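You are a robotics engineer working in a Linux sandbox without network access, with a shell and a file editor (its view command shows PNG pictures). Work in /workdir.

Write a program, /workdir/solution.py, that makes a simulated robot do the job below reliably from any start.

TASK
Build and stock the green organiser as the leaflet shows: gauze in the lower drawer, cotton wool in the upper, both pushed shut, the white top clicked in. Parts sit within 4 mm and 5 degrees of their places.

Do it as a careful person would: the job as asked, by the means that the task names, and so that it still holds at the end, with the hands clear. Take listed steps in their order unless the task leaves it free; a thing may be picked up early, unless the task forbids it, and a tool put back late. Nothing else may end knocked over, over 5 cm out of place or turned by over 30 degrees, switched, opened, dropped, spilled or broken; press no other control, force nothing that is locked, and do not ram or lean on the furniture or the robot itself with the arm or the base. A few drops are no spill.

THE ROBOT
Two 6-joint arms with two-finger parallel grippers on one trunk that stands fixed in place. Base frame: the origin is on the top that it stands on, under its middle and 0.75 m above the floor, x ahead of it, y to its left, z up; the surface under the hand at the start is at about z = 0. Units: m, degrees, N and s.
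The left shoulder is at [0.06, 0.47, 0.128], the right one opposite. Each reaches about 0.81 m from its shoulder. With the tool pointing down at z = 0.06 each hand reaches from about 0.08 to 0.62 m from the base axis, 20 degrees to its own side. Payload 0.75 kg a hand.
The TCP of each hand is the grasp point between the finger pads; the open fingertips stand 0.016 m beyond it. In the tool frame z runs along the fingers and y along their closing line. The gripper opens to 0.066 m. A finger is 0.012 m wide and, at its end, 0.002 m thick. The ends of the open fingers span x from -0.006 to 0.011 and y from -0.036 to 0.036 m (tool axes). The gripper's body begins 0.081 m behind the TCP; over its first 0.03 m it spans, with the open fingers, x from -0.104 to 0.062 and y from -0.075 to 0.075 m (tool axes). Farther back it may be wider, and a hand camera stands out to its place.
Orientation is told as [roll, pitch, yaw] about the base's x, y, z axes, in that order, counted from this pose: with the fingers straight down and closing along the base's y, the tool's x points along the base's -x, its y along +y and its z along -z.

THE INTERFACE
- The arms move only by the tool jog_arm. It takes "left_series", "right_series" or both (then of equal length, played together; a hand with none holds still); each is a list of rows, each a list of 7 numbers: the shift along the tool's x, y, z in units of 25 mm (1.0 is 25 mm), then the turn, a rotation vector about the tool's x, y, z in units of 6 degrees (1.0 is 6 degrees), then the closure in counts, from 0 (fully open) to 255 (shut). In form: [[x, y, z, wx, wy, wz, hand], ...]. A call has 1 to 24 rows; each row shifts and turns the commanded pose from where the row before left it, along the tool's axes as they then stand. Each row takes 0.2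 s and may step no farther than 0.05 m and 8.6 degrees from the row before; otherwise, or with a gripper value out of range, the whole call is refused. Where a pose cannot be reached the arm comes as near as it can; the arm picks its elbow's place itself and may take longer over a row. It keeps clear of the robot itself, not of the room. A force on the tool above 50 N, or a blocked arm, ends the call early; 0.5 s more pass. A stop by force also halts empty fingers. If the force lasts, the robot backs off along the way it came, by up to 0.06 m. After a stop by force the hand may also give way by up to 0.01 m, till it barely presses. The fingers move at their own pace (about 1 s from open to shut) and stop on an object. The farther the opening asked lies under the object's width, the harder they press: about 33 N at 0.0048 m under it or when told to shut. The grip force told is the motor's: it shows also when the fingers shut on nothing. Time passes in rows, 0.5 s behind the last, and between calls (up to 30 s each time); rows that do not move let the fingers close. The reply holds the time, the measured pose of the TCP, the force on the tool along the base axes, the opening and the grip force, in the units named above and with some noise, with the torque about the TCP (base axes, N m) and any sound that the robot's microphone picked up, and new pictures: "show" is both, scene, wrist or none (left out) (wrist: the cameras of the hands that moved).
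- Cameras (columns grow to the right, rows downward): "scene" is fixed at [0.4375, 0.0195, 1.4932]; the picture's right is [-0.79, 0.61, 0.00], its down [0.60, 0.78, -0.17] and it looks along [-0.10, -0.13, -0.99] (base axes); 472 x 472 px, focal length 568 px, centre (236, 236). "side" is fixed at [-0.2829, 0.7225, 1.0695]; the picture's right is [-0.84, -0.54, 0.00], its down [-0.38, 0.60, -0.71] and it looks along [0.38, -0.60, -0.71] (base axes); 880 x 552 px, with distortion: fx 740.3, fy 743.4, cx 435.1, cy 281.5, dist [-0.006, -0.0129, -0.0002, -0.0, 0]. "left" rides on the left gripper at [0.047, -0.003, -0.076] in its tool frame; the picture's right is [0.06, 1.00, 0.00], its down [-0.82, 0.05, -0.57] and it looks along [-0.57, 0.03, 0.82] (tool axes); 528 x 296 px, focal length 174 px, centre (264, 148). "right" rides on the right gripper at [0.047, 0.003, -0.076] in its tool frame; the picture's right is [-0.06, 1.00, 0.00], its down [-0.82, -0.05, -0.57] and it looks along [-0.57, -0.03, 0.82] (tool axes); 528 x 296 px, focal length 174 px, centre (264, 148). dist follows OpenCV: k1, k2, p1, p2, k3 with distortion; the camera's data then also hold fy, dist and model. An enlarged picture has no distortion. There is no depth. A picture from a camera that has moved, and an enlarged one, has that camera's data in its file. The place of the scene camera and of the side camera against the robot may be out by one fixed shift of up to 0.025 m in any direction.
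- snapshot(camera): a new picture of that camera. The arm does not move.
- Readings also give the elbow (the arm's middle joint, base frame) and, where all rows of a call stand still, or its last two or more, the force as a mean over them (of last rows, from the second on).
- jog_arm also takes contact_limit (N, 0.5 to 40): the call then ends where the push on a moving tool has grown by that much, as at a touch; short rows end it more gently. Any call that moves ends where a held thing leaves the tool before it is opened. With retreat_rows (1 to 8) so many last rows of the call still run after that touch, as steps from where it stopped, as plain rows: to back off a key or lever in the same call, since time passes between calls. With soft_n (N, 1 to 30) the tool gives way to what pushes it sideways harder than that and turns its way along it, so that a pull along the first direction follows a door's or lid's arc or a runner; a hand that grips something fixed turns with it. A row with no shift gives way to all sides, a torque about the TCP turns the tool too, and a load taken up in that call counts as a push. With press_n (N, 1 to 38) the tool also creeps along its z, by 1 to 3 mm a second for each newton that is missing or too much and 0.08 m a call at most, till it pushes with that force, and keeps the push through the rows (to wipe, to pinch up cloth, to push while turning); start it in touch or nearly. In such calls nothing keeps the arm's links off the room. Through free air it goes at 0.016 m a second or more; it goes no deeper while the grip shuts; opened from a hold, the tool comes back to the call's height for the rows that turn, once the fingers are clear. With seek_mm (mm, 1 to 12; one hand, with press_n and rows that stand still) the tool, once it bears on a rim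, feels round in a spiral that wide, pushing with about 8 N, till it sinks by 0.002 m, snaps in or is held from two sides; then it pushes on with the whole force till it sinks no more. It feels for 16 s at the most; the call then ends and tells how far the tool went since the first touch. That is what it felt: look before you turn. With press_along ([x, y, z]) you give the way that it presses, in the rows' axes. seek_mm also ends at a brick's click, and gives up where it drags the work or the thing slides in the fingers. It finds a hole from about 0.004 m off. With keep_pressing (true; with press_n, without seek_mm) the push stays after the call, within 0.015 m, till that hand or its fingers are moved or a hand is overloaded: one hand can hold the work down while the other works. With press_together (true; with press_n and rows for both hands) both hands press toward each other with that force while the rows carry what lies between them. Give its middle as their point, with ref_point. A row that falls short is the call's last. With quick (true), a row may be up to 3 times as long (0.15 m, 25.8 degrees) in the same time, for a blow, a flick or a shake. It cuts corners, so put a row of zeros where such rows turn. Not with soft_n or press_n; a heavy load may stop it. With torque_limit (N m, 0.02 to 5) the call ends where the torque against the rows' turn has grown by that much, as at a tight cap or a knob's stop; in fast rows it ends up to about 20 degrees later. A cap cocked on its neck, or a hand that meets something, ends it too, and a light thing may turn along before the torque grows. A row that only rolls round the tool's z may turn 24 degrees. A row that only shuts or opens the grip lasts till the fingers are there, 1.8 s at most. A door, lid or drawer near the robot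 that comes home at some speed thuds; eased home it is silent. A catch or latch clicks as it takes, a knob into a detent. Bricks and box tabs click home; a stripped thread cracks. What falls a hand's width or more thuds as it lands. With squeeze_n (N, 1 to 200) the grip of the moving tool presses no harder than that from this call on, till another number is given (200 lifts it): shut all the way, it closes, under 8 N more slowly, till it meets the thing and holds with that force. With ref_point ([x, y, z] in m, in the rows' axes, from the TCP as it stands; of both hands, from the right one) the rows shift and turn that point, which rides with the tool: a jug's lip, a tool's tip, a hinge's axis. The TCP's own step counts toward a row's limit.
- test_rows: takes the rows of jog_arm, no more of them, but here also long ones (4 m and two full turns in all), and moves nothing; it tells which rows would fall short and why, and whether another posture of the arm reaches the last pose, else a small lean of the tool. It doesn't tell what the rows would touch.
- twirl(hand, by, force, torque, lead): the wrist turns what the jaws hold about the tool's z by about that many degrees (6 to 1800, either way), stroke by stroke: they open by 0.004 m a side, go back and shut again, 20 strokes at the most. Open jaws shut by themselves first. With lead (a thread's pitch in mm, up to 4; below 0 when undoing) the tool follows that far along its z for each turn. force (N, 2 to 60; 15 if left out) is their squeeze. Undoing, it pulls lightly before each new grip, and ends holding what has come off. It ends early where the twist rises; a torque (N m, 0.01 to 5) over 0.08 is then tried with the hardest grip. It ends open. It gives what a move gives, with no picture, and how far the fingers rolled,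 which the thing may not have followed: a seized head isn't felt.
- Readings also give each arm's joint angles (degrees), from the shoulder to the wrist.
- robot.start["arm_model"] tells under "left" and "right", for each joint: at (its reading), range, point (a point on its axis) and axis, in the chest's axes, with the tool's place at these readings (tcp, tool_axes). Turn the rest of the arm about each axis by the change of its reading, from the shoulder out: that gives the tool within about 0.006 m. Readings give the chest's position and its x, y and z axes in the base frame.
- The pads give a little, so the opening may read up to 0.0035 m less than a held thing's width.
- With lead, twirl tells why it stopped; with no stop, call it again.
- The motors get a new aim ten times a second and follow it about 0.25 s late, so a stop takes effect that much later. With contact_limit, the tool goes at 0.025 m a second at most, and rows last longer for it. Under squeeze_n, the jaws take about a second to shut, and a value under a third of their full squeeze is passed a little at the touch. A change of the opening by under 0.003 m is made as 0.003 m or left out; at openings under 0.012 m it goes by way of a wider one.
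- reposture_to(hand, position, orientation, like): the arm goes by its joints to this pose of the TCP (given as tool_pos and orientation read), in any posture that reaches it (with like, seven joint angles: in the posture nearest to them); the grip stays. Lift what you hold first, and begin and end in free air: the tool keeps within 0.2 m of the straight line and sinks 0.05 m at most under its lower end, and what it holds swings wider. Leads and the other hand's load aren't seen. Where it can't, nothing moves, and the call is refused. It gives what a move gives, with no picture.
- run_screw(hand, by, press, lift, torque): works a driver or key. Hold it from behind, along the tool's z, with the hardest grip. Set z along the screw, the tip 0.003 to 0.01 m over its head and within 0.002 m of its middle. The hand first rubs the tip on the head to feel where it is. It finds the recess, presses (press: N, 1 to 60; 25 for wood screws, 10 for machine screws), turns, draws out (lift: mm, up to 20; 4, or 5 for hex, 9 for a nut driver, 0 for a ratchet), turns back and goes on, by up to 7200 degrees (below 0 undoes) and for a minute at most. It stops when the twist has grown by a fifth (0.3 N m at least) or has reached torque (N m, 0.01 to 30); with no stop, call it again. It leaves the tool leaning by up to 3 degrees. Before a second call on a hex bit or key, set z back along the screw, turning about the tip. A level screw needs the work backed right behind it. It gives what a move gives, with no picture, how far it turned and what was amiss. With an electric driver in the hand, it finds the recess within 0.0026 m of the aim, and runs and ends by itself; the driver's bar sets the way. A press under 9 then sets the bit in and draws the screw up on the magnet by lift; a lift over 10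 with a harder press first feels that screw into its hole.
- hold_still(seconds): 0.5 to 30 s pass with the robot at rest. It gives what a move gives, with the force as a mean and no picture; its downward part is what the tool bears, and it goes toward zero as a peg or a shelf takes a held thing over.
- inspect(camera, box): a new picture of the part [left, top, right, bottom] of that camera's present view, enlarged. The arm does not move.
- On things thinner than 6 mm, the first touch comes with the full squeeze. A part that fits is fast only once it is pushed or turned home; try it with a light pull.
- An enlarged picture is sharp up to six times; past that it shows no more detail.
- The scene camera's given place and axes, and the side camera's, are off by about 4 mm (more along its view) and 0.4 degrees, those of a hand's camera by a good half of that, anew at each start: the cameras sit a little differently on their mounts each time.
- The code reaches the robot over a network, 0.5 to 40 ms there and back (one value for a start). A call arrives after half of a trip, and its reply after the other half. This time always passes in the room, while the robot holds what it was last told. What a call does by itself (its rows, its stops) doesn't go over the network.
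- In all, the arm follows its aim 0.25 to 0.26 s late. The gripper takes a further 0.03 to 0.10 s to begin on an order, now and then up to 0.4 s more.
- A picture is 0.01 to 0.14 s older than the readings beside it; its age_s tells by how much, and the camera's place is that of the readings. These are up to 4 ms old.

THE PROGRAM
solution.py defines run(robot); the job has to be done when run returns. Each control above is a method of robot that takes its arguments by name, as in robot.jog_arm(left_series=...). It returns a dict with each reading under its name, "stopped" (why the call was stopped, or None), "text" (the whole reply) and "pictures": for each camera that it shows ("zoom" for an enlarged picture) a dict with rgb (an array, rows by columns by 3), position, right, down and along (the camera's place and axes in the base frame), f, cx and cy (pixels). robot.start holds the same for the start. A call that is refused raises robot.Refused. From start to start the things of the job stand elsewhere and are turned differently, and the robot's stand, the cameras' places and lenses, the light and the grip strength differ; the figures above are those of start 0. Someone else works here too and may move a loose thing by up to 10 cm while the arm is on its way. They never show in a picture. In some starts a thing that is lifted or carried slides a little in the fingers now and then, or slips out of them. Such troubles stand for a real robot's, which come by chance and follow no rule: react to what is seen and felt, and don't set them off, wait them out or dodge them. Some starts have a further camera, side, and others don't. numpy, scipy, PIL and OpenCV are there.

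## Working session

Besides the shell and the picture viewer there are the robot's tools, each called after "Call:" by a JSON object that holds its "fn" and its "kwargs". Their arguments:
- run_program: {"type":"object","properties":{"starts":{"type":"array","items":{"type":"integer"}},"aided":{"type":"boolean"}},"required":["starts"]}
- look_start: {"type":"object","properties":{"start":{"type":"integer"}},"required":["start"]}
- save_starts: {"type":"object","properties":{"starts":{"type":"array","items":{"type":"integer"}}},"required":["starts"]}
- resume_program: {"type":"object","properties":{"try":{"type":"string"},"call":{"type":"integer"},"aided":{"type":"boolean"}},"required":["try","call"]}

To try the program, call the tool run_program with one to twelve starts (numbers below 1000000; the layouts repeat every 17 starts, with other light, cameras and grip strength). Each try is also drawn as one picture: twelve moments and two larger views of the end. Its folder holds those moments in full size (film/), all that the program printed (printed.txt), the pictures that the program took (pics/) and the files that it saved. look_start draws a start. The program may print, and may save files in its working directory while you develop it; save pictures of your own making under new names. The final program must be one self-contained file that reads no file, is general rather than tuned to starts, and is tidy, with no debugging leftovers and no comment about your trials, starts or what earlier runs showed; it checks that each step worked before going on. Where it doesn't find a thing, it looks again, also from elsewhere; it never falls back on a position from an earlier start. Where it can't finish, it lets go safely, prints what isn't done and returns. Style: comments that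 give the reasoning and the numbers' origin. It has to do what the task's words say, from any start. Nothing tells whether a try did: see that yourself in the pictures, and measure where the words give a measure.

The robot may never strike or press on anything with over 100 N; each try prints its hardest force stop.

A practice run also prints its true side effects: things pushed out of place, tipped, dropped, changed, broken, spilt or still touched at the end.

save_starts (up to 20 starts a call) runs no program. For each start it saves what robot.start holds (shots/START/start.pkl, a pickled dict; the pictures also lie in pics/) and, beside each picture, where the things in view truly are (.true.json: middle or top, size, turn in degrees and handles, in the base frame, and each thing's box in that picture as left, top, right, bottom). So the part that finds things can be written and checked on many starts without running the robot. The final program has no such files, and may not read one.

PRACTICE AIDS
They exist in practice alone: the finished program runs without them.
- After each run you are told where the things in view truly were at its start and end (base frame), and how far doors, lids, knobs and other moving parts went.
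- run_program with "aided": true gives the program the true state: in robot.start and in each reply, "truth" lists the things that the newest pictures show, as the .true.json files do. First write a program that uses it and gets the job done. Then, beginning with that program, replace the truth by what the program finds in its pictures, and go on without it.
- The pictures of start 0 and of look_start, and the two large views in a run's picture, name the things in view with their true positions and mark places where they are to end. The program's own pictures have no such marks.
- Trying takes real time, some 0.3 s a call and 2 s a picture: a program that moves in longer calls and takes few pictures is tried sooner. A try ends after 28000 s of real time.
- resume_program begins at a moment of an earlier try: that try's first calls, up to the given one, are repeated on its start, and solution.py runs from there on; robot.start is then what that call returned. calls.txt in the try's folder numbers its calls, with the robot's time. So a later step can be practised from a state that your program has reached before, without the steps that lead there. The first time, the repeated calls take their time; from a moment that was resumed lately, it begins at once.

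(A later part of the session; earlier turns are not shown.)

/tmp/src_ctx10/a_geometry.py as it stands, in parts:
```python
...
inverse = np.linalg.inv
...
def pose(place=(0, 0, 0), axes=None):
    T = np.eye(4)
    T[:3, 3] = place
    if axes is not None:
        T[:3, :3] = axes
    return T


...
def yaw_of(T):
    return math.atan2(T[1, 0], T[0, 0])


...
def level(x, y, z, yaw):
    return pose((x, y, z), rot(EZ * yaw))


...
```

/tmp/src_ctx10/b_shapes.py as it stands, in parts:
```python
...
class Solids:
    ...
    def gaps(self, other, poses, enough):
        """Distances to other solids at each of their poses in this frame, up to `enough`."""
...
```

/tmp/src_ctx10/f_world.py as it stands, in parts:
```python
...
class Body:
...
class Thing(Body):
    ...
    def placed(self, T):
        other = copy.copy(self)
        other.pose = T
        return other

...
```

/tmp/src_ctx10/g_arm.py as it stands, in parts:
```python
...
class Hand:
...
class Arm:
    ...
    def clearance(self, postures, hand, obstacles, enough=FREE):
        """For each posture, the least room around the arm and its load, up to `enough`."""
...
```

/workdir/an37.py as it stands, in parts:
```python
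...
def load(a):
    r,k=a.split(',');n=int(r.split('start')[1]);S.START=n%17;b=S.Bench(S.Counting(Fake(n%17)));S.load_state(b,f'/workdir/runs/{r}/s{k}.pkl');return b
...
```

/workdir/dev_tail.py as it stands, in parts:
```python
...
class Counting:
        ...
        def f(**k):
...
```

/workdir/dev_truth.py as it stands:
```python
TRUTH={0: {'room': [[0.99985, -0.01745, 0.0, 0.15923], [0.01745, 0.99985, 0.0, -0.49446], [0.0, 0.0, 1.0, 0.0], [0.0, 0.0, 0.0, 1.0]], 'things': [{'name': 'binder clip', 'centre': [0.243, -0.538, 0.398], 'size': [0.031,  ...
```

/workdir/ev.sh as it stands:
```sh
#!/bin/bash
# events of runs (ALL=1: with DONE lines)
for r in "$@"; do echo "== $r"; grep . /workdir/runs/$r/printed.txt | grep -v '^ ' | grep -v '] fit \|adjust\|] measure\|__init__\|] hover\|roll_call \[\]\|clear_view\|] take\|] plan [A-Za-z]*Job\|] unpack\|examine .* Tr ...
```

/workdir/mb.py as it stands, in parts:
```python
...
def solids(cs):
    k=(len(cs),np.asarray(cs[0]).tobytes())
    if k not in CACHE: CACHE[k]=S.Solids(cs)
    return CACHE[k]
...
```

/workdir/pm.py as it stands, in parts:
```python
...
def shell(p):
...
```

```bash
cd /workdir && cat ed.py && grep -l "leant on" runs/02[3-7]_start*/replies.txt; grep -l "heard: pop" runs/02[3-7]_start*/replies.txt; W=150 ./ev.sh $(ls runs | grep ^027) | grep -v '^$'
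```

```text
def sub(f,a,b,n=1):
    s=open(f).read();assert a in s,(f,a);open(f,'w').write(s.replace(a,b,n))
def cut(f,a,b,new):
    s=open(f).read();i=s.index(a);k=s.index(b,i) if b else len(s);open(f,'w').write(s[:i]+new+s[k:])
import glob
A,B,C,D,E,F,G,H,I=(glob.glob(f'/workdir/src/{c}_*.py')[0] for c in 'abcdefghi');M='/workdir/src/m_jobs.py';T='/workdir/dev_tail.py'
K='/workdir/src/k_survey.py';N='/workdir/src/n_parts.py';Z='/workdir/src/z_main.py'
runs/024_start135/replies.txt
runs/023_start104/replies.txt
== 027_start155
[205s c48] get_bearings shell err [1.15 2.37 0.67 -0.16 -0.24 0.69] 1.019/1.021 room [4.53 -0.77 -0.23]
[1197s c509] STOPPED stopped in row 3 (left hand): the held thing left the tool; the commanded pose is now the measured one
cotton wool: the left arm was stopped in row 3 (left hand): the held thing left the tool; the commanded pose is now the measured one
[1228s c517] plan SetAside bottle right cost [13.32]
[1243s c519] plan SetAside bottle right cost [13.32]
[1284s c539] do DONE SetAside bottle 56.4s
[1320s c539] plan SetAside bottle left cost [0.71]
[1346s c541] plan SetAside bottle left cost [0.72]
[1382s c562] do DONE SetAside bottle 62.0s
[1649s c697] SOUND heard: snap
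The organiser is built and stocked.
[1675s c705] end
== 027_start156
[223s c43] get_bearings shell err [2.26 -4.81 -1.45 -0.27 0.15 -1.5 ] 1.134/1.133 room [-6.08 -6.07 0.54]
upper drawer: the upper drawer is not where it was
[944s c414] examine upper drawer False at [26.06 22.15 2.91] err 4.3s
[1464s c669] SOUND heard: snap
The organiser is built and stocked.
[1497s c679] end
== 027_start157
[224s c48] get_bearings shell err [-2.5 -0.43 0.22 0.09 0.24 -0.6 ] 1.023/1.025 room [-5.38 1.2 -0.44]
[1623s c730] SOUND heard: snap
The organiser is built and stocked.
[1647s c739] end
== 027_start159
[244s c52] get_bearings shell err [-4.19 -3.75 0.21 -0.07 0.2 1.37] 1.108/1.108 room [-6.64 0.38 0.42]
[878s c378] plan SetAside upper drawer left cost [0.53]
[890s c380] plan SetAside upper drawer left cost [0.54]
upper drawer: the upper drawer is not where it was
[906s c390] examine upper drawer False at [21.89 31.84 2.23] err 3.4s
[932s c399] plan SetAside upper drawer left cost [0.58]
[957s c415] do DONE SetAside upper drawer 79.4s
[966s c415] plan SetAside gauze right cost [2.45]
[978s c417] plan SetAside gauze right cost [2.56]
[1026s c440] do DONE SetAside gauze 60.5s
cotton wool: the cotton wool is not where it was
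[1438s c677] STOPPED stopped in row 5 (right hand): the held thing left the tool; the commanded pose is now the measured one
bottle: the right arm was stopped in row 5 (right hand): the held thing left the tool; the commanded pose is now the measured one
[1731s c798] SOUND heard: snap
The organiser is built and stocked.
[1747s c807] end
== 027_start163
[235s c48] get_bearings shell err [3.63 -5.34 1.89 -0.01 -0.39 0.46] 1.017/1.017 room [-6.27 -6.12 0.43]
[1450s c665] SOUND heard: snap
The organiser is built and stocked.
[1470s c676] end
== 027_start164
[236s c53] get_bearings shell err [-0.24 -0.34 0.01 -0.06 -0.13 -0.17] 1.130/1.129 room [5.08 -5.08 0.88]
[1772s c748] SOUND heard: snap
The organiser is built and stocked.
[1786s c757] end
== 027_start166
[243s c50] get_bearings shell err [-2.72 2.11 -0.75 0.2 0.24 0.11] 1.066/1.067 room [0.47 1.45 -0.1 ]
[293s c60] examine drawer False at [17.76 18.6 1.82] err 5.7s
[1876s c732] SOUND heard: snap
The organiser is built and stocked.
[1893s c740] end
== 027_start167
[258s c52] get_bearings shell err [-0.65 0.44 0.06 -0.05 -0.37 0.18] 1.057/1.054 room [6.48 -5.38 0.7 ]
tall short divider: the shell has moved
Stopped, the tall short divider could not be put in its place. Not done: tall short divider, lower drawer, gauze, upper drawer, cotton wool, bottle, t
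[1102s c427] end
== 027_start168
[215s c46] get_bearings shell err [-1.42 5.68 3.25 0.18 0.25 0.01] 1.114/1.121 room [3.07 3.26 -0.46]
[285s c65] examine gauze False at [54. 7. 1.33] err 8.1s
[1048s c414] plan SetAside gauze right cost [6.63]
[1052s c414] plan SetAside gauze right cost [6.97]
[1055s c414] plan ShiftShell shell right cost [2.28]
[1069s c416] plan ShiftShell shell right cost [2.28]
[1107s c439] do DONE ShiftShell shell 52.3s
[1112s c439] plan SetAside gauze right cost [7.15]
[1119s c441] plan SetAside gauze right cost [7.27]
[1150s c457] do DONE SetAside gauze 38.4s
[1745s c717] SOUND heard: snap
The organiser is built and stocked.
[1763s c725] end
== 027_start169
[248s c48] get_bearings shell err [1.85 -2.6 -1.31 -0.52 0.07 -0.69] 1.141/1.142 room [2.17 -3.85 0.29]
[790s c303] plan SetAside gauze left cost [7.66]
[806s c305] plan SetAside gauze left cost [7.14]
[852s c327] do DONE SetAside gauze 62.6s
top: the top is not where it was
[1555s c628] plan SetAside top right cost [6.91]
[1585s c630] plan SetAside top right cost [7.33]
top: the top is not where it was
[1643s c644] plan SetAside top right cost [11.68]
[1707s c667] do DONE SetAside top 152.0s
[1881s c776] SOUND heard: snap
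The organiser is built and stocked.
[1905s c785] end
```

```bash
cd /workdir && sed -n '96,$p' src/n_parts.py; cat src/z_main.py
```

```text
class StockJob(Job):
    opening, thin = FULL_OPENING, False
    squeeze = 5                           # cartons and soft things are marked from about 7 N on
    slants = (15, 50)
    allowed = (1.0, 2.0, 2.5)
    tolerance = (24, 40, 16)              # anywhere on the drawer's floor

    def __init__(self, bench, thing, sill=FLOOR):
        super().__init__(bench, thing)
        self.release = 2 * thing.solids.high[0] + 5 * MM
        self.home = self.shell.at(BAY_X, -1.3, sill + 1.8)

    def grasps(self):
        height = self.thing.shape.high[2] / MM
        return [grasp for y in range(-30, 31, 10) for part, cost in ((0.42, 0), (0.56, 2))
                for grasp in self.pinches((0, y, part * height), 0, 90, cost + abs(y) / 20, leans=(-12, -6, 0, 6, 12))]

    def ways(self):
        return [((z - 60) / 8, [self.shell.at(BAY_X, -1.3, height) for height in (RIM + 18, RIM + 4, RIM - 10, z)]) for z in range(60, 84, 3)]

    def measure(self, shell_only=False):
        # It is the fingers that must fit between the ledges. The thing has room to spare, and loses its shape in the grip.
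        super().measure(self.bench.holds(self.thing))

    def put(self):
        self.carry()
        self.hover(self.way[1])
        self.leave(self.way[-1])
        self.arm.set_opening(FULL_OPENING)
        self.thing.pose = self.shell.pose @ self.home
        self.measure()


class BottleJob(Job):
    opening, release, thin = 54 * MM, 46 * MM, False
    turns = [turn(EZ, angle * DEG) for angle in range(0, 360, 30)]
    allowed = (0.8, 0.8, 2.0)
    play = (((3, 3, 0.7), 0.4), ((9, 9, 0), (3, 3, 0)))   # it stands on the floor

    def __init__(self, bench, thing):
        super().__init__(bench, thing)
        self.home = self.shell.at((TRAY_X + PLATE + TRAY_RIGHT) / 2, BACK_ROW, FLOOR)

    def grasps(self):
        """By the cap; a lying bottle also by its body, though only to stand it up."""
        if self.thing.pose[2, 2] > 0.7:
            return [grasp for yaw in range(0, 180, 30) for grasp in self.pinches((0, 0, 102), 9 * MM, yaw, 0, range(-75, 76, 15))]
        up = math.atan2(self.thing.pose[2, 1], self.thing.pose[2, 0]) / DEG
        return [(cost / 4, grasp) for aside in (-20, -10, 0, 10, 20) for z in (12, 35, 60)
                for cost, grasp in self.pinches((0, 0, z), 7 * MM, up + aside, abs(z - 45) / 10, range(30, 151, 6), range(-24, 25, 12))]

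    def leading_points(self):
        return np.outer((0, 0.7), EZ * self.thing.solids.high)

    def ways(self):
        return [(0, [self.shell.at(z=z) @ self.home for z in (RIM + 18, 72, 48, 11, 3.5)])]

    def put(self):
        self.carry()
        self.enter(self.way[2:4])
        self.hover(self.way[4])   # any further move would add to the error, so it is let go just above the floor
        self.arm.back_out(self.release)
        self.thing.pose = self.shell.pose @ shift(*self.misses(self.home).mean(0)[:2]) @ self.home
        self.measure()

    def is_home(self):
        """Nothing holds it in its place, so part of the 4 mm is left for the cameras' error."""
        foot, cap = self.misses(self.home, np.outer((0, 1), EZ * self.thing.solids.high)) / MM
        return norm(foot[:2] + cap[:2]) / 2 < 2.4 and norm(cap - foot) < 8 and abs(foot[2]) < 5


class TopJob(Job):
    opening = 20 * MM
    slants = (40, 65)
    play = (((1, 1, 2), (1.5, 1.5, 0.7)), (6, 6))
    tolerance = (5, 5, 4)

    def __init__(self, bench, thing):
        super().__init__(bench, thing)
        self.home, self.presses = self.shell.at(BAY_X, 0, LEDGE), 0

    def grasps(self):
        """By the rib or by a wall. A tilted fingertip dips in with its corner, so it need not go as deep."""
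        spots = [(x, 0, 0) for x in (-22, 0, 22)]
        spots += [(side * (TOP_X - 1.25), y, 90) for side in (-1, 1) for y in (-54, -46, -22, 22, 46, 54)]
        spots += [(x, side * (TOP_Y - 1.25), 0) for side in (-1, 1) for x in (-22, 0, 22)]
        return [grasp for x, y, yaw in spots for depth, tilts in ((10, range(-42, 43, 7)), (4, (-60, -56, -52, -47, 47, 52, 56, 60)))
                for grasp in self.pinches((x, y, TOP_Z), depth * MM * self.thing.scale, yaw, math.hypot(x, y) / 50, tilts, range(-18, 19, 6))]

    def ways(self):
        return [(0, [self.shell.at(BAY_X, 0, z) for z in (RIM + 18, RIM + 3.5, RIM - 5)])]

    def put(self):
        self.presses, self.bench.sounds = 0, ""
        self.carry()
        self.enter(self.way[2:])
        self.leave(self.way[2])
        self.measure()

    @property
    def clicked(self):
        return self.presses > 0 and "snap" in self.bench.sounds

    def is_home(self):
        """It sinks too little to be seen when it clicks. If no click is heard, two rounds of pressing are all that can be done."""
        return self.clicked or self.presses > 1 and super().is_home()

    def needs_push(self):
        return (self.offset() < (5, 5, 8)).all() and self.presses < 3

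    def push(self):
        touch = self.reach_for((0, 20 * (-1) ** self.presses, 3), -5 * MM * EZ, -EZ)
        arm = self.arm
        self.presses += 1
        with arm.venture():
            arm.glide(shift(z=-3 * MM) @ touch, speed=0.02, in_air=False)
            for newtons in (14, 24, 34, 42):   # a push fit takes up to 28 N, and the joints' friction some more
                if not self.clicked:
                    arm.press(-newtons * EZ)
        if not self.clicked:
            print("top: no click was heard")
        arm.glide(shift(z=45 * MM) @ touch, in_air=False)
        self.measure()


class Errand(Job):
    """A move that only prepares a job."""

    turns, done = (np.eye(4),), False

    def prepare(self):
        self.plan()

    def is_home(self):
        return self.done


class SetAside(Errand):
    """Puts a job's thing down on the table between the arms, out of the needed space."""

    def __init__(self, job, needed):
        super().__init__(job.bench, job.thing)
        self.grasps, self.opening, self.release, self.squeeze = job.grasps, job.opening, job.opening, job.squeeze
        self.thin, self.needed = job.thin, needed

    def ways(self):
        bench, thing = self.bench, self.thing
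        keep_off = bench.bodies(but=thing)[1:] + self.needed
        spots = sorted(itertools.product(np.arange(0.06, 0.3, 0.02), np.arange(-0.3, 0.1, 0.02)), key=lambda xy: math.dist(xy, (0.18, -0.05)))
        ways = [(2, self.way)] if bench.holds(thing) else []
        for cost, rest in enumerate(RESTS[thing.shape]):
            places = (level(x, y, bench.table, bench.random.uniform(-math.pi, math.pi)) @ scaled(rest, thing.scale)
                      for x, y in spots for _ in range(3))
            free = (T for T in places if not any(meet(thing.placed(T), body, 30 * MM) for body in keep_off))
            ways += [(4 * cost, inverse(self.shell.pose) @ [LIFT @ T, T]) for T in itertools.islice(free, 24)]
        return ways

    def put(self):
        self.bring_over()
        self.arm.glide(self.arm.chain.eased(self.tool_for(self.way[0])), speed=0.1)
        self.leave(self.way[1])
        self.done = True


class ShiftShell(Errand):
    """Drags the shell by a wall, so that a job can be planned once the ignored things are gone."""

    opening = 20 * MM

    def __init__(self, job, ignored):
        super().__init__(job.bench, job.shell)
        self.job, self.ignored, self.start = job, ignored, None

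    def grasps(self):
        """By the front wall or else by a tall one, away from the grooves."""
        spots = [(-6, -INSIDE_Y - 1.3, FRONT, 0), (TRAY_X, -INSIDE_Y - 1.3, FRONT, 0), (TRAY_LEFT - 1.25, -2, RIM, 90), (8, INSIDE_Y + 1.3, RIM, 0)]
        return [grasp for x, y, z, yaw in spots for grasp in self.pinches((x, y, z), (7 if yaw else 18) * MM, yaw, (abs(x) + z) / 40)]

    def taking(self, arm, grasp):
        tool = self.shell.pose @ grasp
        return [arm.chain.eased(tool @ BACK), tool, tool]

    def putting(self, arm, grasp, way):
        return self.taking(arm, way[0] @ grasp)

    def is_clear(self, goal):
        """Does the shell get there without nearing anything that is close to it?"""
        path = np.array([between(self.shell.pose, goal, part) for part in np.linspace(0, 1, 9)])
        gaps = (body.solids.gaps(self.shell.solids, inverse(body.pose) @ path, 5 * MM) for body in self.bench.around_shell)
        return all(gap.min() > min(gap[0], 5 * MM) - 1 * MM for gap in gaps)

    def helps(self, goal):
        here = self.shell.pose
        self.bench.move_shell(goal)
        planned = self.job.try_plan(AWKWARD - 2, self.ignored)   # it will not end just there
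        self.bench.move_shell(here)
        return bool(planned)

    @cached_property
    def goals(self):
        """A few places that help, as near as can be to where the shell stood at first."""
        for radius in (0, 25, 40, 70, 100):
            goals = [pose(step * MM) @ self.bench.shell_origin for step in ring(radius, 0, 12 if radius else 1)]
            goals = [goal for goal in goals if gap(goal, self.shell.pose)[0] > 12 * MM and self.is_clear(goal) and self.helps(goal)]
            if goals:
                return goals
        return []

    def ways(self):
        self.start = self.shell.pose
        return [(20 * np.mean([gap(goal, other)[0] for other in self.goals]), [inverse(self.start) @ goal]) for goal in self.goals]

    def open_ways(self, obstacles):
        return self.ways()

    def put(self):
        bench, shell = self.bench, self.shell
        self.leave(self.way[0])
        shell.pose = self.start
        bench.move_shell(self.start @ self.way[0])
        self.done = True
        bench.lose(shell)
        roll_call(bench)


HANDLING = {DRAWER: DrawerJob, GAUZE: StockJob, COTTON: StockJob, BOTTLE: BottleJob, TOP: TopJob}


# --------------------------------------------------------------------------------------
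# The whole job
# --------------------------------------------------------------------------------------

def list_jobs(bench):
    """Finds all parts and returns the leaflet's steps, in its order."""
    shell = bench.shell
    kit = (("dividers' board", RACK), ("drawer", DRAWER), ("drawer", DRAWER), ("gauze", GAUZE), ("cotton wool", COTTON),
           ("top", TOP), ("bottle", BOTTLE))
    rack, *drawers, gauze, cotton, top, bottle = bench.lost = [Thing(name, shape, pose(), shell.scale) for name, shape in kit]
    roll_call(bench)
    if bench.lost:
        raise Setback("not found: " + ", ".join(thing.name for thing in bench.lost))
    # The drawers are alike. The one that stands nearer to the slots goes first, so that it is out of the way.
    lower, upper = sorted(drawers, key=lambda drawer: norm(drawer.centre - (shell.pose @ shell.at(BAY_X, -160))[:3, 3]))
    lower.name, upper.name = "lower drawer", "upper drawer"
    return [*(DividerJob(bench, thing, divider) for thing, divider in zip(unpack(bench, rack), DIVIDERS)),
            DrawerJob(bench, lower), StockJob(bench, gauze), DrawerJob(bench, upper, RAIL), StockJob(bench, cotton, RAIL),
            BottleJob(bench, bottle), TopJob(bench, top)]


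def run(robot):
    bench, jobs = Bench(robot), []
    try:
        get_bearings(bench)
        jobs = list_jobs(bench)
        while jobs:
            jobs[0].do()
            jobs.pop(0)
        print("The organiser is built and stocked.")
    except (Setback, robot.Refused) as setback:
        print(f"Stopped, {setback}. Not done: {', '.join(job.thing.name for job in jobs) or 'all steps'}.")
    with suppress(Setback, robot.Refused):
        for arm in bench.arms:
            if arm.hand.load:
                let_go(arm)
        clear_view(bench)
```

```bash
cd /workdir && grep -o -h '"name": "[^"]*"' shots/*/pics/*.true.json | sort | uniq -c | sort -rn | head -70; grep -l tidy shots/*/pics/*.true.json | head -20; ls runs/027_start167/film; cat src/h_bench.py
```

```text
    456 "name": "low short divider"
    456 "name": "green drawer"
    228 "name": "tall short divider"
    228 "name": "tall long divider"
    228 "name": "surgical spirit bottle"
    228 "name": "organiser top"
    228 "name": "low long divider"
    228 "name": "green organiser shell"
    228 "name": "gauze pack"
    228 "name": "folded cotton wool"
    224 "name": "binder clip"
    184 "name": "binder clip jaw"
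    132 "name": "divider board"
    120 "name": "drawer board"
     64 "name": "white plastic pouch"
     64 "name": "muscle gel tube"
     44 "name": "glue stick"
     44 "name": "clear tape"
     16 "name": "oil dropper bottle"
     12 "name": "organiser leaflet"
      8 "name": "makeup brush"
00_0s.png
01_33s.png
02_63s.png
03_99s.png
04_137s.png
05_179s.png
06_231s.png
07_291s.png
08_363s.png
09_449s.png
10_556s.png
11_685s.png


# --------------------------------------------------------------------------------------
# The robot, its cameras and what it knows of the bench
# --------------------------------------------------------------------------------------

class Bench:
    def __init__(self, robot):
        self.robot = robot
        self.random = np.random.default_rng(0)
        self.arms = [Arm(self, "left"), Arm(self, "right")]
        self.lenses = {name: View(robot.start["pictures"][name]) for name in ("scene", "left", "right")}
        self.things, self.fixtures, self.boards = [], [], []
        self.unseen = [Body(ANYWHERE, pose())]   # space in which things may stand that are not yet found
        self.lost = []            # the things whose place is not known
        self.sounds = ""          # what the microphone has picked up
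        self.shell, self.table, self.workplace = Thing("shell", SHELL, pose(), 1.08), 0.0, pose()
        self.shell_origin = None  # its pose when it was first found

    @property
    def loose(self):
        return [thing for thing in self.things if not self.in_shell(thing)]

    @property
    def around_shell(self):
        return self.fixtures[1:] + self.boards + self.loose

    def in_shell(self, thing):
        """Is it the shell, or does it sit in the shell and go wherever that goes?"""
        points = apply(inverse(self.shell.pose) @ thing.pose, thing.solids.wire)
        return not self.holds(thing) and (np.abs(points[:, :2]) < self.shell.solids.high[:2] - 10 * MM).all(1).any()

    def holds(self, thing):
        return any(arm.hand.load is thing for arm in self.arms)

    def free_arm(self, point):
        return min(self.arms, key=lambda arm: (bool(arm.hand.load), norm(arm.chain.shoulder - point)))

    def lose(self, thing):
        if thing in self.things and not self.holds(thing):
            self.things.remove(thing)
            self.lost.append(thing)

    def move_shell(self, T):
        motion = T @ inverse(self.shell.pose)
        for thing in list(filter(self.in_shell, self.things + self.lost)):
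            thing.pose = motion @ thing.pose
        self.shell.haunts = [T]

    def call(self, control, **arguments):
        reply = getattr(self.robot, control)(**arguments)
        self.sounds += str(reply.get("heard", ""))
        for arm in self.arms:
            arm.take_readings(reply)
        return reply

    def furnish(self, workplace, leaflet):
        self.workplace = workplace
        self.fixtures = [Body(TABLE, shift(z=self.table)), Body(MAST, pose(), 5 * MM), leaflet]
        self.fixtures += [Body(PEDESTAL, pose(arm.chain.shoulder)) for arm in self.arms]
        self.fixtures += [Body(solids, workplace, leaflet.berth) for solids in FURNITURE]

    def bodies(self, but=None):
        missed = [self.shell] if self.shell in self.lost else []   # as a rule it has only been nudged
        return [body for body in self.fixtures + self.boards + self.unseen + self.things + missed if body is not but]

    def screens(self, eye=None):
        """What may hide things from an arm's camera, or else from the scene camera."""
        arms = [arm.bodies(berth=3 * MM) for arm in self.arms if arm is not eye]
        own = [Body(fingers(round(eye.hand.opening / MM)), eye.tool, 1 * MM + eye.berth / 5)] if eye else []
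        return self.things + [Body(body.solids, body.pose) for body in self.fixtures[1:]] + sum(arms, own)

    def look(self, eye, points=None, margin=0.0):
        """A view from an arm's camera or the scene camera, enlarged to show the points with a margin."""
        name = eye.name if eye else "scene"
        lens = self.lenses[name].but(camera=eye.tool @ eye.mount) if eye else self.lenses[name]
        low, high = np.zeros(2), lens.size
        if points is not None:
            spread = np.concatenate([points + margin * way for way in np.vstack([np.eye(3), -np.eye(3)])])
            pixels = lens.pixels(spread).clip(0, lens.size)
            span = lens.size * max(1 / 6, *(np.ptp(pixels, axis=0) / lens.size))   # sharp up to six times
            low = ((pixels.min(0) + pixels.max(0) - span) / 2).clip(0, lens.size - span)
            high = low + span
        picture = self.robot.inspect(camera=name, box=[round(float(v)) for v in (*low, *high)])["pictures"]["zoom"]
        if eye:
            eye.read_tool = given_camera(picture) @ inverse(eye.given_mount)   # finer than the readings
        return View(picture, eye.tool @ eye.mount if eye else lens.camera, self.screens(eye))


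def adjust(bench, sightings):
    """Finds the joints' offsets, the cameras' mounts and the shell's pose and size that explain all
    sightings of the shell, each given as (arm, joint readings, camera, fit). Returns their misfits."""
    shell = bench.shell

    def unpack(x):
        return (shell.pose @ level(*x[:4]), shell.scale * (1 + x[4]),
                {arm: (v[:6], arm.given_mount @ small(v[6:])) for arm, v in zip(bench.arms, x[5:].reshape(2, 12))})

    # Beyond the fit's own doubt, the arms' bending is left unexplained, most of it up and down.
    weights = [inverse(np.linalg.cholesky((fit.covariance + doubt((0.5, 0.5, 1.2), 0.12))[:6, :6])) for *_, fit in sightings]
    spread = np.r_[0.05, 0.05, 0.05, 0.2, 0.03, np.tile(np.repeat([2 * DEG, 2 * DEG, 3 * MM, 0.4 * DEG], 3), 2)]

    def residuals(x):
        T, scale, arms = unpack(x)
        rows = []
        for (arm, readings, camera, fit), weight in zip(sightings, weights):
            offsets, mount = arms[arm]
            seen = scaled(inverse(camera) @ fit.pose, scale / fit.scale)   # one picture cannot tell size from distance
            rows.append(weight @ numbers(inverse(arm.chain.tool(readings + offsets) @ mount @ seen) @ T))
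        return np.concatenate(rows + [x / spread])

    result = least_squares(residuals, np.zeros(len(spread)), x_scale=spread, loss="soft_l1", f_scale=3.0)
    T, scale, arms = unpack(result.x)
    shell.resize(T, scale)
    bench.table = T[2, 3]
    for arm, (offsets, mount) in arms.items():
        arm.offsets, arm.mount = offsets, mount
    return np.abs(result.fun[:6 * len(sightings)]).reshape(-1, 6).max(1)


def calibrate(bench):
    """Each arm looks at the shell from postures that differ as much as they can."""
    shell, sightings = bench.shell, []
    for arm in bench.arms:
        postures = arm.viewpoints(shell.centre, (0.2, 0.32), (0, 42), 1500)
        postures = postures[arm.is_free(postures, bench.bodies())]
        chosen = sorted(postures, key=lambda q: sweep(q, arm.joints))[:1]
        while len(chosen) < min(7, len(postures)):
            chosen.append(max(postures, key=lambda q: min(norm((q - c) / postures.std(0)) for c in chosen)))
        arm.other.give_way(arm.bodies([arm.joints, *chosen], berth=6 * MM))
        while chosen:
            chosen.sort(key=lambda q: -sweep(q, arm.joints))
            with suppress(Setback):
                arm.travel(chosen.pop())
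                known = sum(sighting[0] is arm for sighting in sightings)
                view = bench.look(arm, shell.corners, 10 * MM if known > 1 else 40 * MM)
                fit = locate(view, shell, doubt(20, 5), 60, shell.yawed(5, 5), (0.92, 0.96, 1, 1.04, 1.08))
                if fit.match > 0.45:
                    sightings.append((arm, arm.joints - arm.offsets, view.camera, fit))
                    adjust(bench, sightings)
    if sightings:
        sightings = list(itertools.compress(sightings, adjust(bench, sightings) < 8))
    if any(sum(sighting[0] is arm for sighting in sightings) < 5 for arm in bench.arms):
        raise Setback("too few views of the shell agree")
    adjust(bench, sightings)
    for arm in bench.arms:
        arm.berth = 0.0
```

```bash
cd /workdir && tail -22 runs/027_start167/replies.txt | cut -c1-200; sed -n '1,200p' src/k_survey.py
```

```text
chest axes: [[1.0, 0.0, 0.0], [0.0, 1.0, 0.0], [0.0, 0.0, 1.0]]
--- 427 jog_arm [('left_series', 15)]
time: 684.9
left_tool_pos: [0.4398, 0.4247, 0.2054]
left_orientation: [-17.2, 20.4, -12.9]
left_ft_force: [11.8, 0.1, -1.6]
left_ft_torque: [-0.06, -0.33, 0.12]
left_gripper_width: 0.0659
left_grip_force: 0.0
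left_joint angles: [0.3, 19.8, 0.0, 71.3, 13.5, 111.8, -7.0]
left_elbow: [0.2181, 0.469, 0.3899]
right_tool_pos: [0.2005, -0.4801, 0.1136]
right_orientation: [5.1, -2.1, -106.9]
right_ft_force: [1.8, 0.1, -5.5]
right_ft_torque: [-0.04, -0.26, 0.05]
right_gripper_width: 0.0158
right_grip_force: 0.1
right_joint angles: [0.8, -44.0, 0.0, 148.0, -3.6, 71.8, 108.6]
right_elbow: [-0.105, -0.472, 0.3851]
left joints allow a turn about the tool's z of: [160.0, -180.0]
chest position: [-0.0001, 0.0, 0.1278]
chest axes: [[1.0, 0.0, 0.0], [0.0, 1.0, 0.0], [0.0, 0.0, 1.0]]


# --------------------------------------------------------------------------------------
# Finding things
# --------------------------------------------------------------------------------------

NEARBY = grid((-6 * MM, 6 * MM), (-6 * MM, 6 * MM), 2 * MM)


class Overview:
    """A whole picture, as maps that speak for (above 0) or against an edge or a colour.
    They say nothing where a known body hides the given height."""

    PAD = 300

    def __init__(self, view, height):
        self.view, self.colours = view, colour_maps(view)
        cells = np.dstack(np.meshgrid(*(np.arange(1.5, side, 4) for side in view.size)))
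        self.clear = cv2.resize(view.shows(view.at_height(cells, height), 0).astype(np.float32), tuple(view.size))
        edges = (edge_maps(view, 1.6) / 0.4).clip(0, 1)   # so that a pale thing's edges count as much as any
        maps = (np.dstack([edges, *self.colours.values()]) - 0.5) * self.clear[..., None]
        self.maps = np.pad(np.moveaxis(maps, -1, 0).copy(), [(0, 0)] + [(self.PAD, self.PAD)] * 2)
        self.wide = view.but(centre=view.centre + self.PAD, size=view.size + 2 * self.PAD, screens=[])

    def slide(self, thing, T, shifts):
        """The thing's best likeness (-1 to 1) at any of the shifts from a pose, and the pose that has it."""
        def some(index, count):
            return index[::len(index) // count + 1]

        def agreement(pixels, channels):
            cells = pixels.round().astype(int) @ strides + channels * self.maps[0].size
            return self.maps.take(slides[:, None] + cells, mode="clip").sum(1) / max(len(cells), 1)

        shape, wide = thing.shape, self.wide
        middle, strides = thing.placed(T).centre, (1, wide.size[0])
        slides = (wide.pixels(middle + shifts) - wide.pixels(middle)).round().astype(int) @ strides
        index, pixels, normals = wide.edges(shape, T, thing.scale)
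        sharp = some(np.flatnonzero(shape.weight[index] > 0.5), 150)
        colours = [agreement(some(spots, 60), 8 + list(self.colours).index(name)) for name, spots in wide.skin(shape, T, thing.scale)] or [0]
        likeness = agreement(pixels[sharp], direction_of(normals[sharp])) + (np.mean(colours, 0) + np.min(colours, 0)) / 2
        return likeness.max(), pose(shifts[likeness.argmax()]) @ T

    def best(self, thing, poses, shifts):
        return max((self.slide(thing, T, shifts) for T in poses), key=lambda item: item[0])

    def spot(self, thing, table):
        """The likeliest few poses of a thing that rests anywhere on the table, with their likeness."""
        view, shape = self.view, thing.shape
        height = view.camera[2, 3] - table
        size = round(norm(shape.high - shape.low) * view.f / height)
        hint = np.min([ndimage.maximum_filter(ndimage.uniform_filter(self.colours[name] * self.clear, 5), size // 2)
                       for name in set(shape.colours) & set(self.colours)], axis=0)
        places = grid(*WORK_AREA, 6 * MM) + (table + BOARD * MM / 2) * EZ
        places = places[view.but(screens=[]).shows(places)]
        places = places[sample(hint, view.pixels(places + shape.middle[2] * EZ)) > 0.4]
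        patches = places[:, :2] // (height / 5) @ (1, 100)   # within a patch the shape looks much the same
        found = []
        for patch, rest in itertools.product(np.unique(patches), RESTS[shape]):
            anchor = places[patches == patch].mean(0)
            count = math.ceil(np.ptp(apply(rest, shape.corners)[:, :2], axis=0).max() / (9 * MM))   # misses no corner by over 7 mm
            found += [self.slide(thing, level(*anchor, k * math.pi / count) @ scaled(rest, thing.scale), places[patches == patch] - anchor)
                      for k in range(2 * count)]
        chosen = []
        for _, T in sorted(found, key=lambda item: -item[0]):
            if len(chosen) < 10 and all(np.abs(thing.placed(T).corners - other.corners).max() > 40 * MM for other in chosen):
                chosen.append(thing.placed(T))
        return sorted((self.best(thing, other.yawed(4, 2), NEARBY) for other in chosen), key=lambda item: -item[0])[:3]


def find_workplace(bench, view, berth):
    """Finds the leaflet, which stands ahead and to the right, and then the mat and the shelf on its two sides."""
    def find(thing, ahead, aside, turns):
        around = grid((-ahead, ahead), (-aside, aside), 4 * MM)
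        thing.pose = Overview(view, bench.table).best(thing, thing.yawed(turns, 1), around)[1]
        thing.pose = locate(view, thing, doubt((12, 12, 1), (0.2, 0.2, 2), about=thing.solids.middle), 12, thing.yawed(4, 1)).pose
        view.screens.append(Body(thing.solids, thing.pose))
        return thing

    leaflet = find(Thing("leaflet", LEAFLET, shift(0.55, -0.25, bench.table), 1.0, berth), 0.2, 0.2, 18)
    bench.furnish(find(Thing("workplace", WORKPLACE, leaflet.pose @ shift(-0.363, -0.183), 1.0), 0.02, 0.044, 4).pose, leaflet)


def sight_shell(bench):
    """Takes the shell to be where the scene camera sees it, which may be 25 mm out."""
    clear_view(bench)
    bench.things = []
    shell = bench.shell
    for _, T in Overview(bench.look(None), bench.table).spot(shell, bench.table):
        view = bench.look(None, shell.placed(T).corners, 30 * MM)
        fit = max((locate(view, Thing(shell.name, SHELL, T, scale), doubt((10, 10, 1), (0.3, 0.3, 3), 0.02), 20)
                   for scale in np.arange(0.96, 1.21, 0.03)), key=lambda fit: fit.evidence)
        if fit.match > 0.5:
            shell.resize(fit.pose, fit.scale)
            return bench.things.append(shell)
    raise Setback("the shell is not in sight")


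def get_bearings(bench):
    """Finds the shell and the furniture, and by how much the arms and all cameras are out."""
    shell, lens = bench.shell, bench.lenses["scene"]
    find_workplace(bench, bench.look(None), 10 * MM)
    for _ in range(4):
        try:
            sight_shell(bench)
            before = lens.pixels(shell.corners)
            calibrate(bench)
            clear_view(bench)
        except Setback as setback:
            print(setback)
            continue
        seen = shell.placed(locate(bench.look(None, shell.corners, 40 * MM), shell, doubt(15, 0.6), 60, depths=(0.98, 1, 1.02)).pose)
        if np.abs(lens.pixels(seen.corners) - before).max() < 2:   # else it has been moved meanwhile
            lens.camera, bench.shell_origin = pose(shell.centre - seen.centre) @ lens.camera, shell.pose
            return find_workplace(bench, bench.look(None).but(screens=sum((arm.bodies() for arm in bench.arms), [shell])), 5 * MM)
    raise Setback("the arms and cameras could not be calibrated on the shell")


def clear_view(bench):
    """Swings each arm to where it hides the least of the table from the scene camera."""
    places = grid((0.15, 0.65), (-0.6, 0.45), 30 * MM)
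    for arm in bench.arms:
        def cost(q):
            return 0.02 * sweep(q, arm.joints) - bench.lenses["scene"].but(screens=arm.bodies(q)).shows(places).mean()

        arm.travel_to_any(sorted([arm.joints, *arm.stations(500)], key=cost))


def outlooks(bench):
    """Whole pictures of the table: from the scene camera, then from the hands at one place after another."""
    clear_view(bench)
    yield bench.look(None)
    for target in ((0.45, -0.48), (0.45, 0.3), (0.55, -0.1), (0.22, -0.35), (0.2, 0.2), (0.2, -0.05)):
        target = np.array([*target, bench.table])
        arm = bench.free_arm(target)
        postures = sorted(arm.viewpoints(target, (0.3, 0.42), (0, 50)), key=lambda q: -arm.chain.tool(q)[2, 3])
        with suppress(Setback):
            arm.travel_to_any(postures)
            arm.set_opening(FULL_OPENING)
            yield bench.look(arm)


def search(bench):
    """Looks for the lost things. What looks like one from afar is examined from near by."""
    bench.unseen = [Body(ANYWHERE, pose())]
    for strictness in (1.0, 0.6, 0.4):
        for view in outlooks(bench):
            for thing in list(bench.lost):
                # Others may lie in the shell or on the rack, but the shell must not be taken for a drawer.
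                overview = Overview(view, bench.table + (1 if thing.shape is DRAWER else 14) * MM)
                for likeness, T in overview.spot(thing, bench.table):
                    if likeness > strictness * LIKENESS.get(thing.shape, 0.55) and examine(bench, thing, T):
                        view.screens.append(thing)
                        break
            if not bench.lost:
                return


def roll_call(bench):
    """Sees whether all things are still where they were, and finds those that are not."""
    bench.call("hold_still", seconds=1.0)   # fingers that have lost a thing take that long to shut
    view = bench.look(None)
    for thing in (bench.shell, *bench.loose):
        if thing in bench.things and thing.shape in LIKENESS and not bench.holds(thing):
            overview = Overview(view.without(thing), thing.centre[2])
            shown = overview.view.shows(apply(thing.pose, thing.shape.skin * thing.scale)).mean()
            if shown > 0.5 and overview.slide(thing, thing.pose, NEARBY)[0] < 0.6 * shown * LIKENESS[thing.shape]:
                thing.haunts = [thing.pose]
                bench.lose(thing)
    try:
        for thing in list(bench.lost):
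            any(examine(bench, thing, T) for T in thing.haunts if norm((thing.placed(T).centre - thing.centre)[:2]) < 0.1)
        if bench.lost:
            search(bench)
    finally:
        bench.unseen = []


def unpack(bench, rack):
    """Replaces the rack by its dividers, and notes the boards, which low fingers and drawers must keep off."""
    view = bench.look(None)
    places = grid(*WORK_AREA, 4 * MM) + (bench.table + BOARD * MM / 2) * EZ
    wood = sample(ndimage.minimum_filter(colour_maps(view)["wood"], 3), view.pixels(places)) > 0.8
    places = places[wood & view.shows(places) & (rack.solids.distance(apply(inverse(rack.pose), places)) > 20 * MM)]
    places = places[np.linalg.norm(places - np.median(places, axis=0), axis=1) < 0.25]
    pegs = [box((-d.length / 2, d.length / 2), (-8, 8), (0, 12.5)) + (*d.racked, BOARD) for d in DIVIDERS]
    bench.boards = [Body(Solids([rack.solids.corner_sets[0], *np.multiply(pegs, MM * rack.scale)]), rack.pose)]
    if len(places) > 100:
        outline = cv2.boxPoints(cv2.minAreaRect(places[:, :2].astype(np.float32)))
        bench.boards.append(Body(Solids([prism(outline, (0, BOARD * MM * rack.scale))]), shift(z=bench.table)))
    dividers = [Thing(d.name, d.shape, rack.pose @ rack.at(*d.racked, BOARD), rack.scale) for d in DIVIDERS]
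    bench.things = [thing for thing in bench.things if thing is not rack] + dividers
    return dividers
```

View /workdir/runs/027_start167/film/11_685s.png

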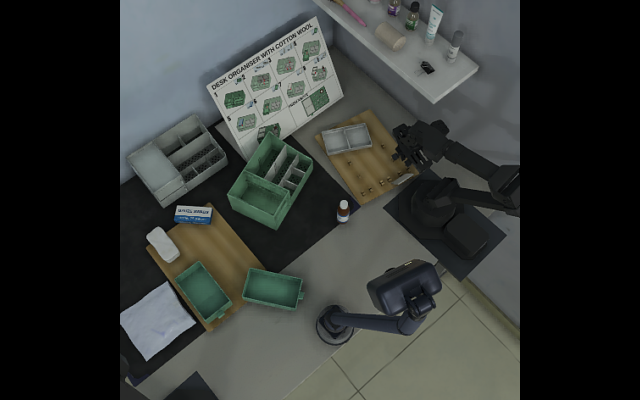

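```bash
cd /workdir && cat src/f_world.py; grep -n -B3 -A22 "FURNITURE" src/c_models.py; ls shots/*/pics/*side*.png | tr '\n' ' '; ls runs/027_start167/pics | tail -5
```

```text
# --------------------------------------------------------------------------------------
# What stands around the arms
# --------------------------------------------------------------------------------------

@dataclass(eq=False)
class Body:
    solids: Solids
    pose: np.ndarray
    berth: float = 0.0            # extra room that it gets because its place is in doubt


class Thing(Body):
    """A part of the kit, where it was last seen."""

    def __init__(self, name, shape, T, scale, berth=0.0):
        self.name, self.shape, self.berth = name, shape, berth
        self.haunts = []          # poses at which to look first if it gets lost near them
        self.resize(T, scale)

    def resize(self, T, scale):
        self.solids, self.pose, self.scale = Solids([corners * scale for corners in self.shape.corner_sets]), T, scale

    @property
    def corners(self):
        return apply(self.pose, self.solids.bounds)

    @property
    def centre(self):
        return apply(self.pose, self.solids.middle)

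    def placed(self, T):
        other = copy.copy(self)
        other.pose = T
        return other

    def yawed(self, limit, step):
        return swivelled(self.pose, self.centre, EZ, range(-limit, limit + 1, step))

    def at(self, x=0.0, y=0.0, z=0.0):
        """A shift given in the model's mm."""
        return pose(np.array([x, y, z]) * MM * self.scale)


def meet(a, b, room=4 * MM):
    """Do two bodies come nearer than that?"""
    return a.solids.gaps(b.solids, (inverse(a.pose) @ b.pose)[None], room)[0] < room


# The workplace (mm). Its frame lies on the table under the shelf's near front corner, x along the shelf.
SHELF = box((-6, 492), (-168, 0), (369, 390))
MAT = box((17, 576), (204, 1027), (-0.5, 0))
SAMPLE = [box((415, 575), (425, 677), (0, 45)), box((415, 575), (581, 677), (45, 110))]   # a finished organiser
VERGE = box((-8, 17), (204, 1027), (-2, -1))   # bare table along the mat; only its colour counts
WORKPLACE = Shape([SHELF, MAT, *SAMPLE, VERGE], lambda x, y, z: "any" if z > 1 else "black" if x > 17 else "white", spacing=8)
WORKPLACE.weight[WORKPLACE.points[:, 2] < -0.1 * MM] = 0
FURNITURE = [solids_mm(SHELF, box((30, 492), (-168, -90), (390, 520)), box((50, 492), (-90, -15), (390, 440))),
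             solids_mm(*[box((x, 576), (y, 690), (0, z)) for x, y, z in ((407, 415, 52), (407, 572, 118), (460, 415, 118))]),   # the sample
             solids_mm(box((-300, 620), (-200, -168), (0, 700))), solids_mm(box((576, 620), (-200, 1200), (0, 700)))]
FURNITURE += [solids_mm([(x + d, y, z) for d in (-10, 10) for y, z in ((-168, 227), (-150, 227), (-168, 369), (-30, 369))])
              for x in (66, 397)]                                                   # the shelf's brackets
LEAFLET = Shape([[(x + d, y, z) for y in (-209, 209) for x, z in ((0, 0), (149, 261)) for d in (0, 3)]], "white", spacing=8)
TABLE = solids_mm(box((-600, 1200), (-1200, 1200), (-200, 0)))
CLUTTER = 135 * MM       # no part of the kit is taller, even standing on a board
ANYWHERE = solids_mm(box((180, 800), (-600, 600), (0, 121)), box((0, 180), (-340, 340), (0, 121)))   # where parts may stand
WORK_AREA = (-0.03, 0.68), (-0.65, 0.62)
shots/0/pics/000_side.png shots/1/pics/000_side.png shots/10/pics/000_side.png shots/11/pics/000_side.png shots/12/pics/000_side.png shots/13/pics/000_side.png shots/14/pics/000_side.png shots/15/pics/000_side.png shots/16/pics/000_side.png shots/17/pics/000_side.png shots/18/pics/000_side.png shots/19/pics/000_side.png shots/2/pics/000_side.png shots/20/pics/000_side.png shots/21/pics/000_side.png shots/22/pics/000_side.png shots/23/pics/000_side.png shots/24/pics/000_side.png shots/25/pics/000_side.png shots/26/pics/000_side.png shots/27/pics/000_side.png shots/28/pics/000_side.png shots/29/pics/000_side.png shots/3/pics/000_side.png shots/30/pics/000_side.png shots/31/pics/000_side.png shots/32/pics/000_side.png shots/33/pics/000_side.png shots/34/pics/000_side.png shots/35/pics/000_side.png shots/36/pics/000_side.png shots/37/pics/000_side.png shots/38/pics/000_side.png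 shots/39/pics/000_side.png shots/4/pics/000_side.png shots/40/pics/000_side.png shots/41/pics/000_side.png shots/42/pics/000_side.png shots/43/pics/000_side.png shots/44/pics/000_side.png shots/45/pics/000_side.png shots/46/pics/000_side.png shots/47/pics/000_side.png shots/48/pics/000_side.png shots/49/pics/000_side.png shots/5/pics/000_side.png shots/50/pics/000_side.png shots/52/pics/000_side.png shots/53/pics/000_side.png shots/55/pics/000_side.png shots/58/pics/000_side.png shots/6/pics/000_side.png shots/63/pics/000_side.png shots/7/pics/000_side.png shots/70/pics/000_side.png shots/8/pics/000_side.png shots/9/pics/000_side.png 459_zoom.png
460_zoom.json
460_zoom.png
461_zoom.json
461_zoom.png
```

```bash
cd /workdir && python3 -c "
import cv2,numpy as np
ims=[cv2.imread(f'shots/{s}/pics/000_side.png') for s in (14,31,48,0)]
cv2.imwrite('v/a.png',np.vstack([np.hstack(ims[:2]),np.hstack(ims[2:])]))"
```

```text
(no output)
```

View /workdir/v/a.png

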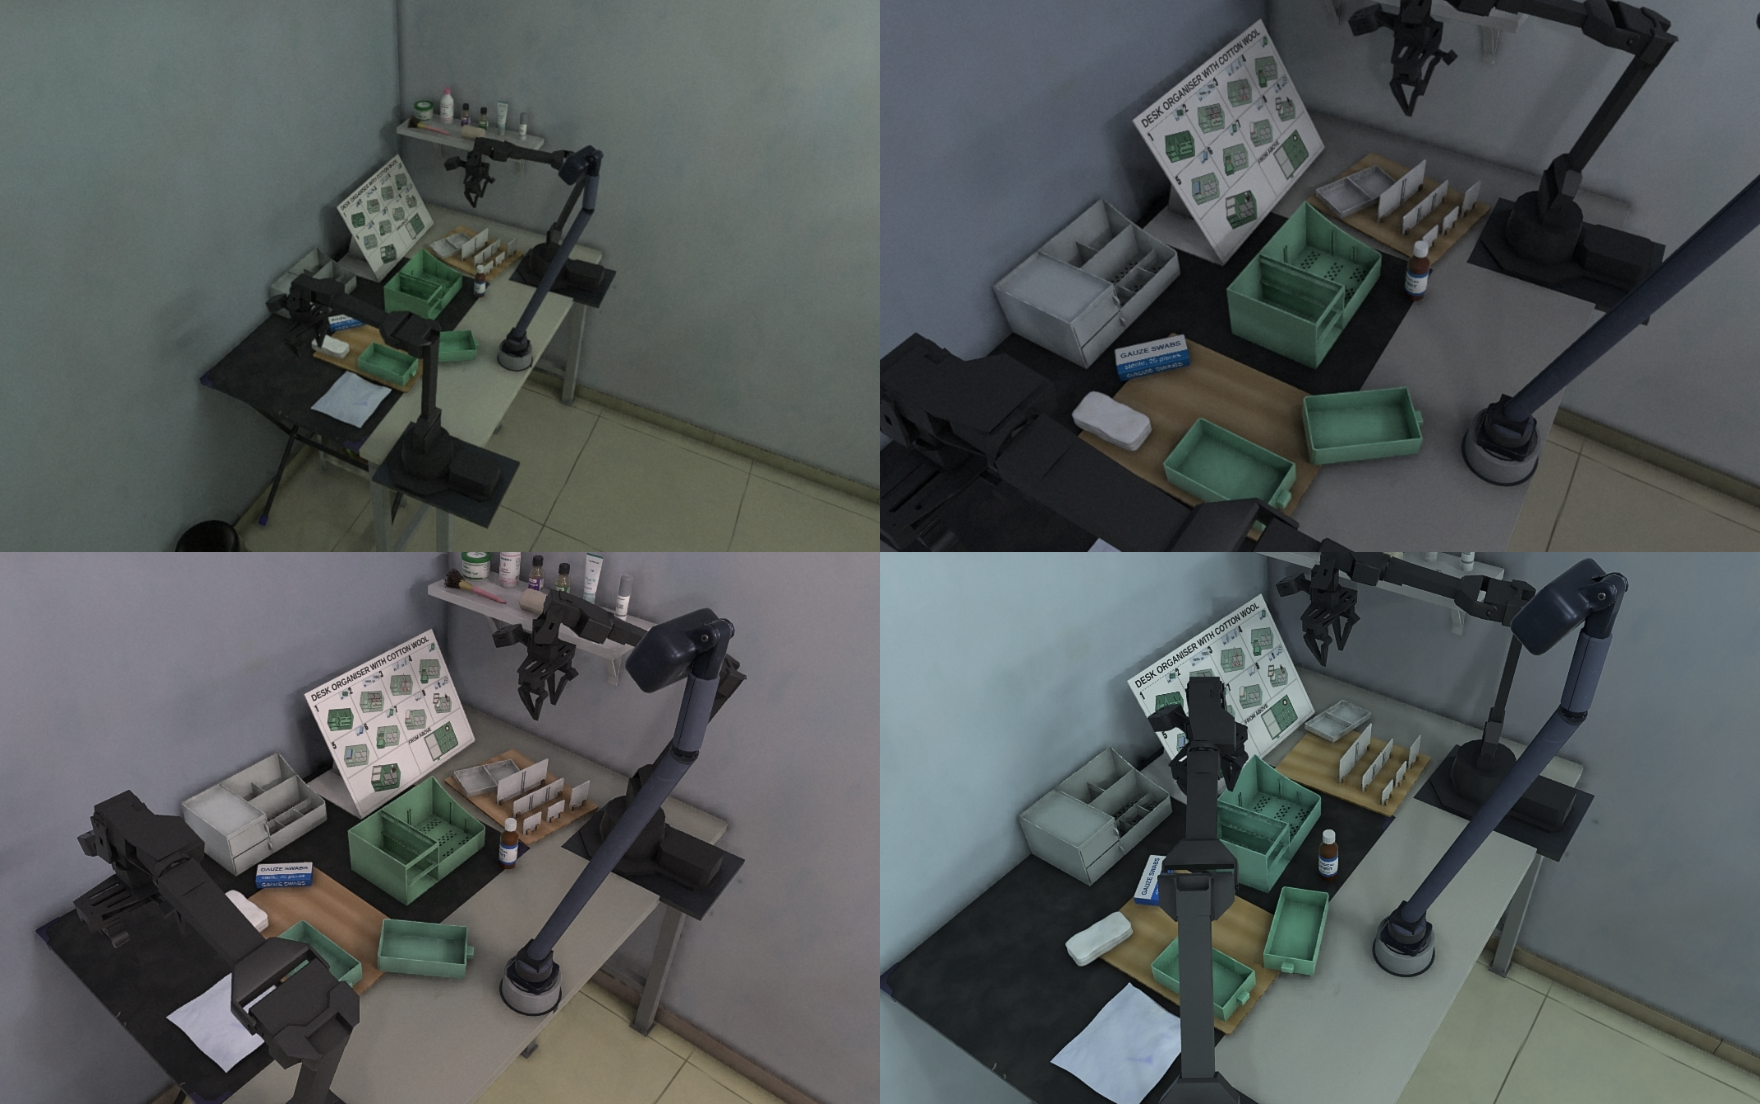

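```bash
cd /workdir && sed -n '1,30p' an37.py; grep -h "hardest press\|leant" runs/027_start167/replies.txt | sort | uniq -c
```

```text
"""an37.py run,state : plan view of a saved state"""
import sys;sys.path.insert(0,'/workdir')
from fake import *
import cv2
def load(a):
    r,k=a.split(',');n=int(r.split('start')[1]);S.START=n%17;b=S.Bench(S.Counting(Fake(n%17)));S.load_state(b,f'/workdir/runs/{r}/s{k}.pkl');return b
def plan_view(b,extra=(),box=(-.05,.75,-.6,.55),px=800):
    im=np.full((int((box[1]-box[0])*px),int((box[3]-box[2])*px),3),255,'u1')
    P=lambda p:np.c_[(box[3]-p[:,1])*px,(box[1]-p[:,0])*px].round().astype(np.int32)
    for bodies,c in((b.fixtures[1:],(150,150,150)),(b.boards,(0,140,220)),(b.things,(0,130,0)),(extra,(0,0,255))):
        for o in bodies:
            for cs in o.solids.corner_sets: cv2.polylines(im,[cv2.convexHull(P(S.apply(o.pose,cs)))],True,c,1)
    return im
if __name__=='__main__':
    b=load(sys.argv[1]);cv2.imwrite('/workdir/v/a.png',plan_view(b))
```

```bash
cd /workdir && cat > an56.py <<'EOF'
from an37 import *
import pickle
b=load('027_start167,400')
M=pickle.load(open('runs/027_start167/moves.pkl','rb'))
true_room=np.array(S.TRUTH[14]['room'])
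print('room',b.fixtures[-1].pose[:3,3],S.yaw_of(b.fixtures[-1].pose)/S.DEG,'true',true_room[:3,3],S.yaw_of(true_room)/S.DEG)
for a in b.arms:
    q=[m for m in M if m['arm']==a.name][-1]['q1']
    print(a.name,[round(a.clearance(q,S.Hand(),[S.Body(f.solids,f.pose)],0.3)[0]*1e3) for f in b.fixtures])
    print(' true',[round(a.clearance(q,S.Hand(),[S.Body(f.solids,true_room)],0.3)[0]*1e3) for f in b.fixtures[5:]])
sh=b.shell.placed(S.level(0.453,-0.157,b.table,-70*S.DEG))
print('shell gaps',[round(f.solids.gaps(sh.solids,(S.inverse(f.pose)@sh.pose)[None],0.2)[0]*1e3) for f in b.fixtures])
EOF
python3 an56.py
```

```text
Traceback (most recent call last):
  File "/workdir/an56.py", line 4, in <module>
    M=pickle.load(open('runs/027_start167/moves.pkl','rb'))
                  ~~~~^^^^^^^^^^^^^^^^^^^^^^^^^^^^^^^^^^^^
FileNotFoundError: [Errno 2] No such file or directory: 'runs/027_start167/moves.pkl'
```

```bash
cd /workdir && sed -i "s#open('runs#open('/workdir/runs#" an56.py && python3 an56.py
```

```text
room [ 0.2  -0.52  0.  ] -1.2960675221421272 true [ 0.19 -0.52  0.  ] -2.0000304729828846
left [102, 300, 300, 217, 300, 300, 169, 300, 176, 300, 300]
 true [300, 168, 300, 182, 300, 300]
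right [96, 300, 233, 300, 17, 32, 300, 97, 300, 57, 300]
 true [27, 300, 91, 300, 50, 300]
shell gaps [0, 200, -1, 200, 200, 200, 68, 200, 200, 200, 200]
```

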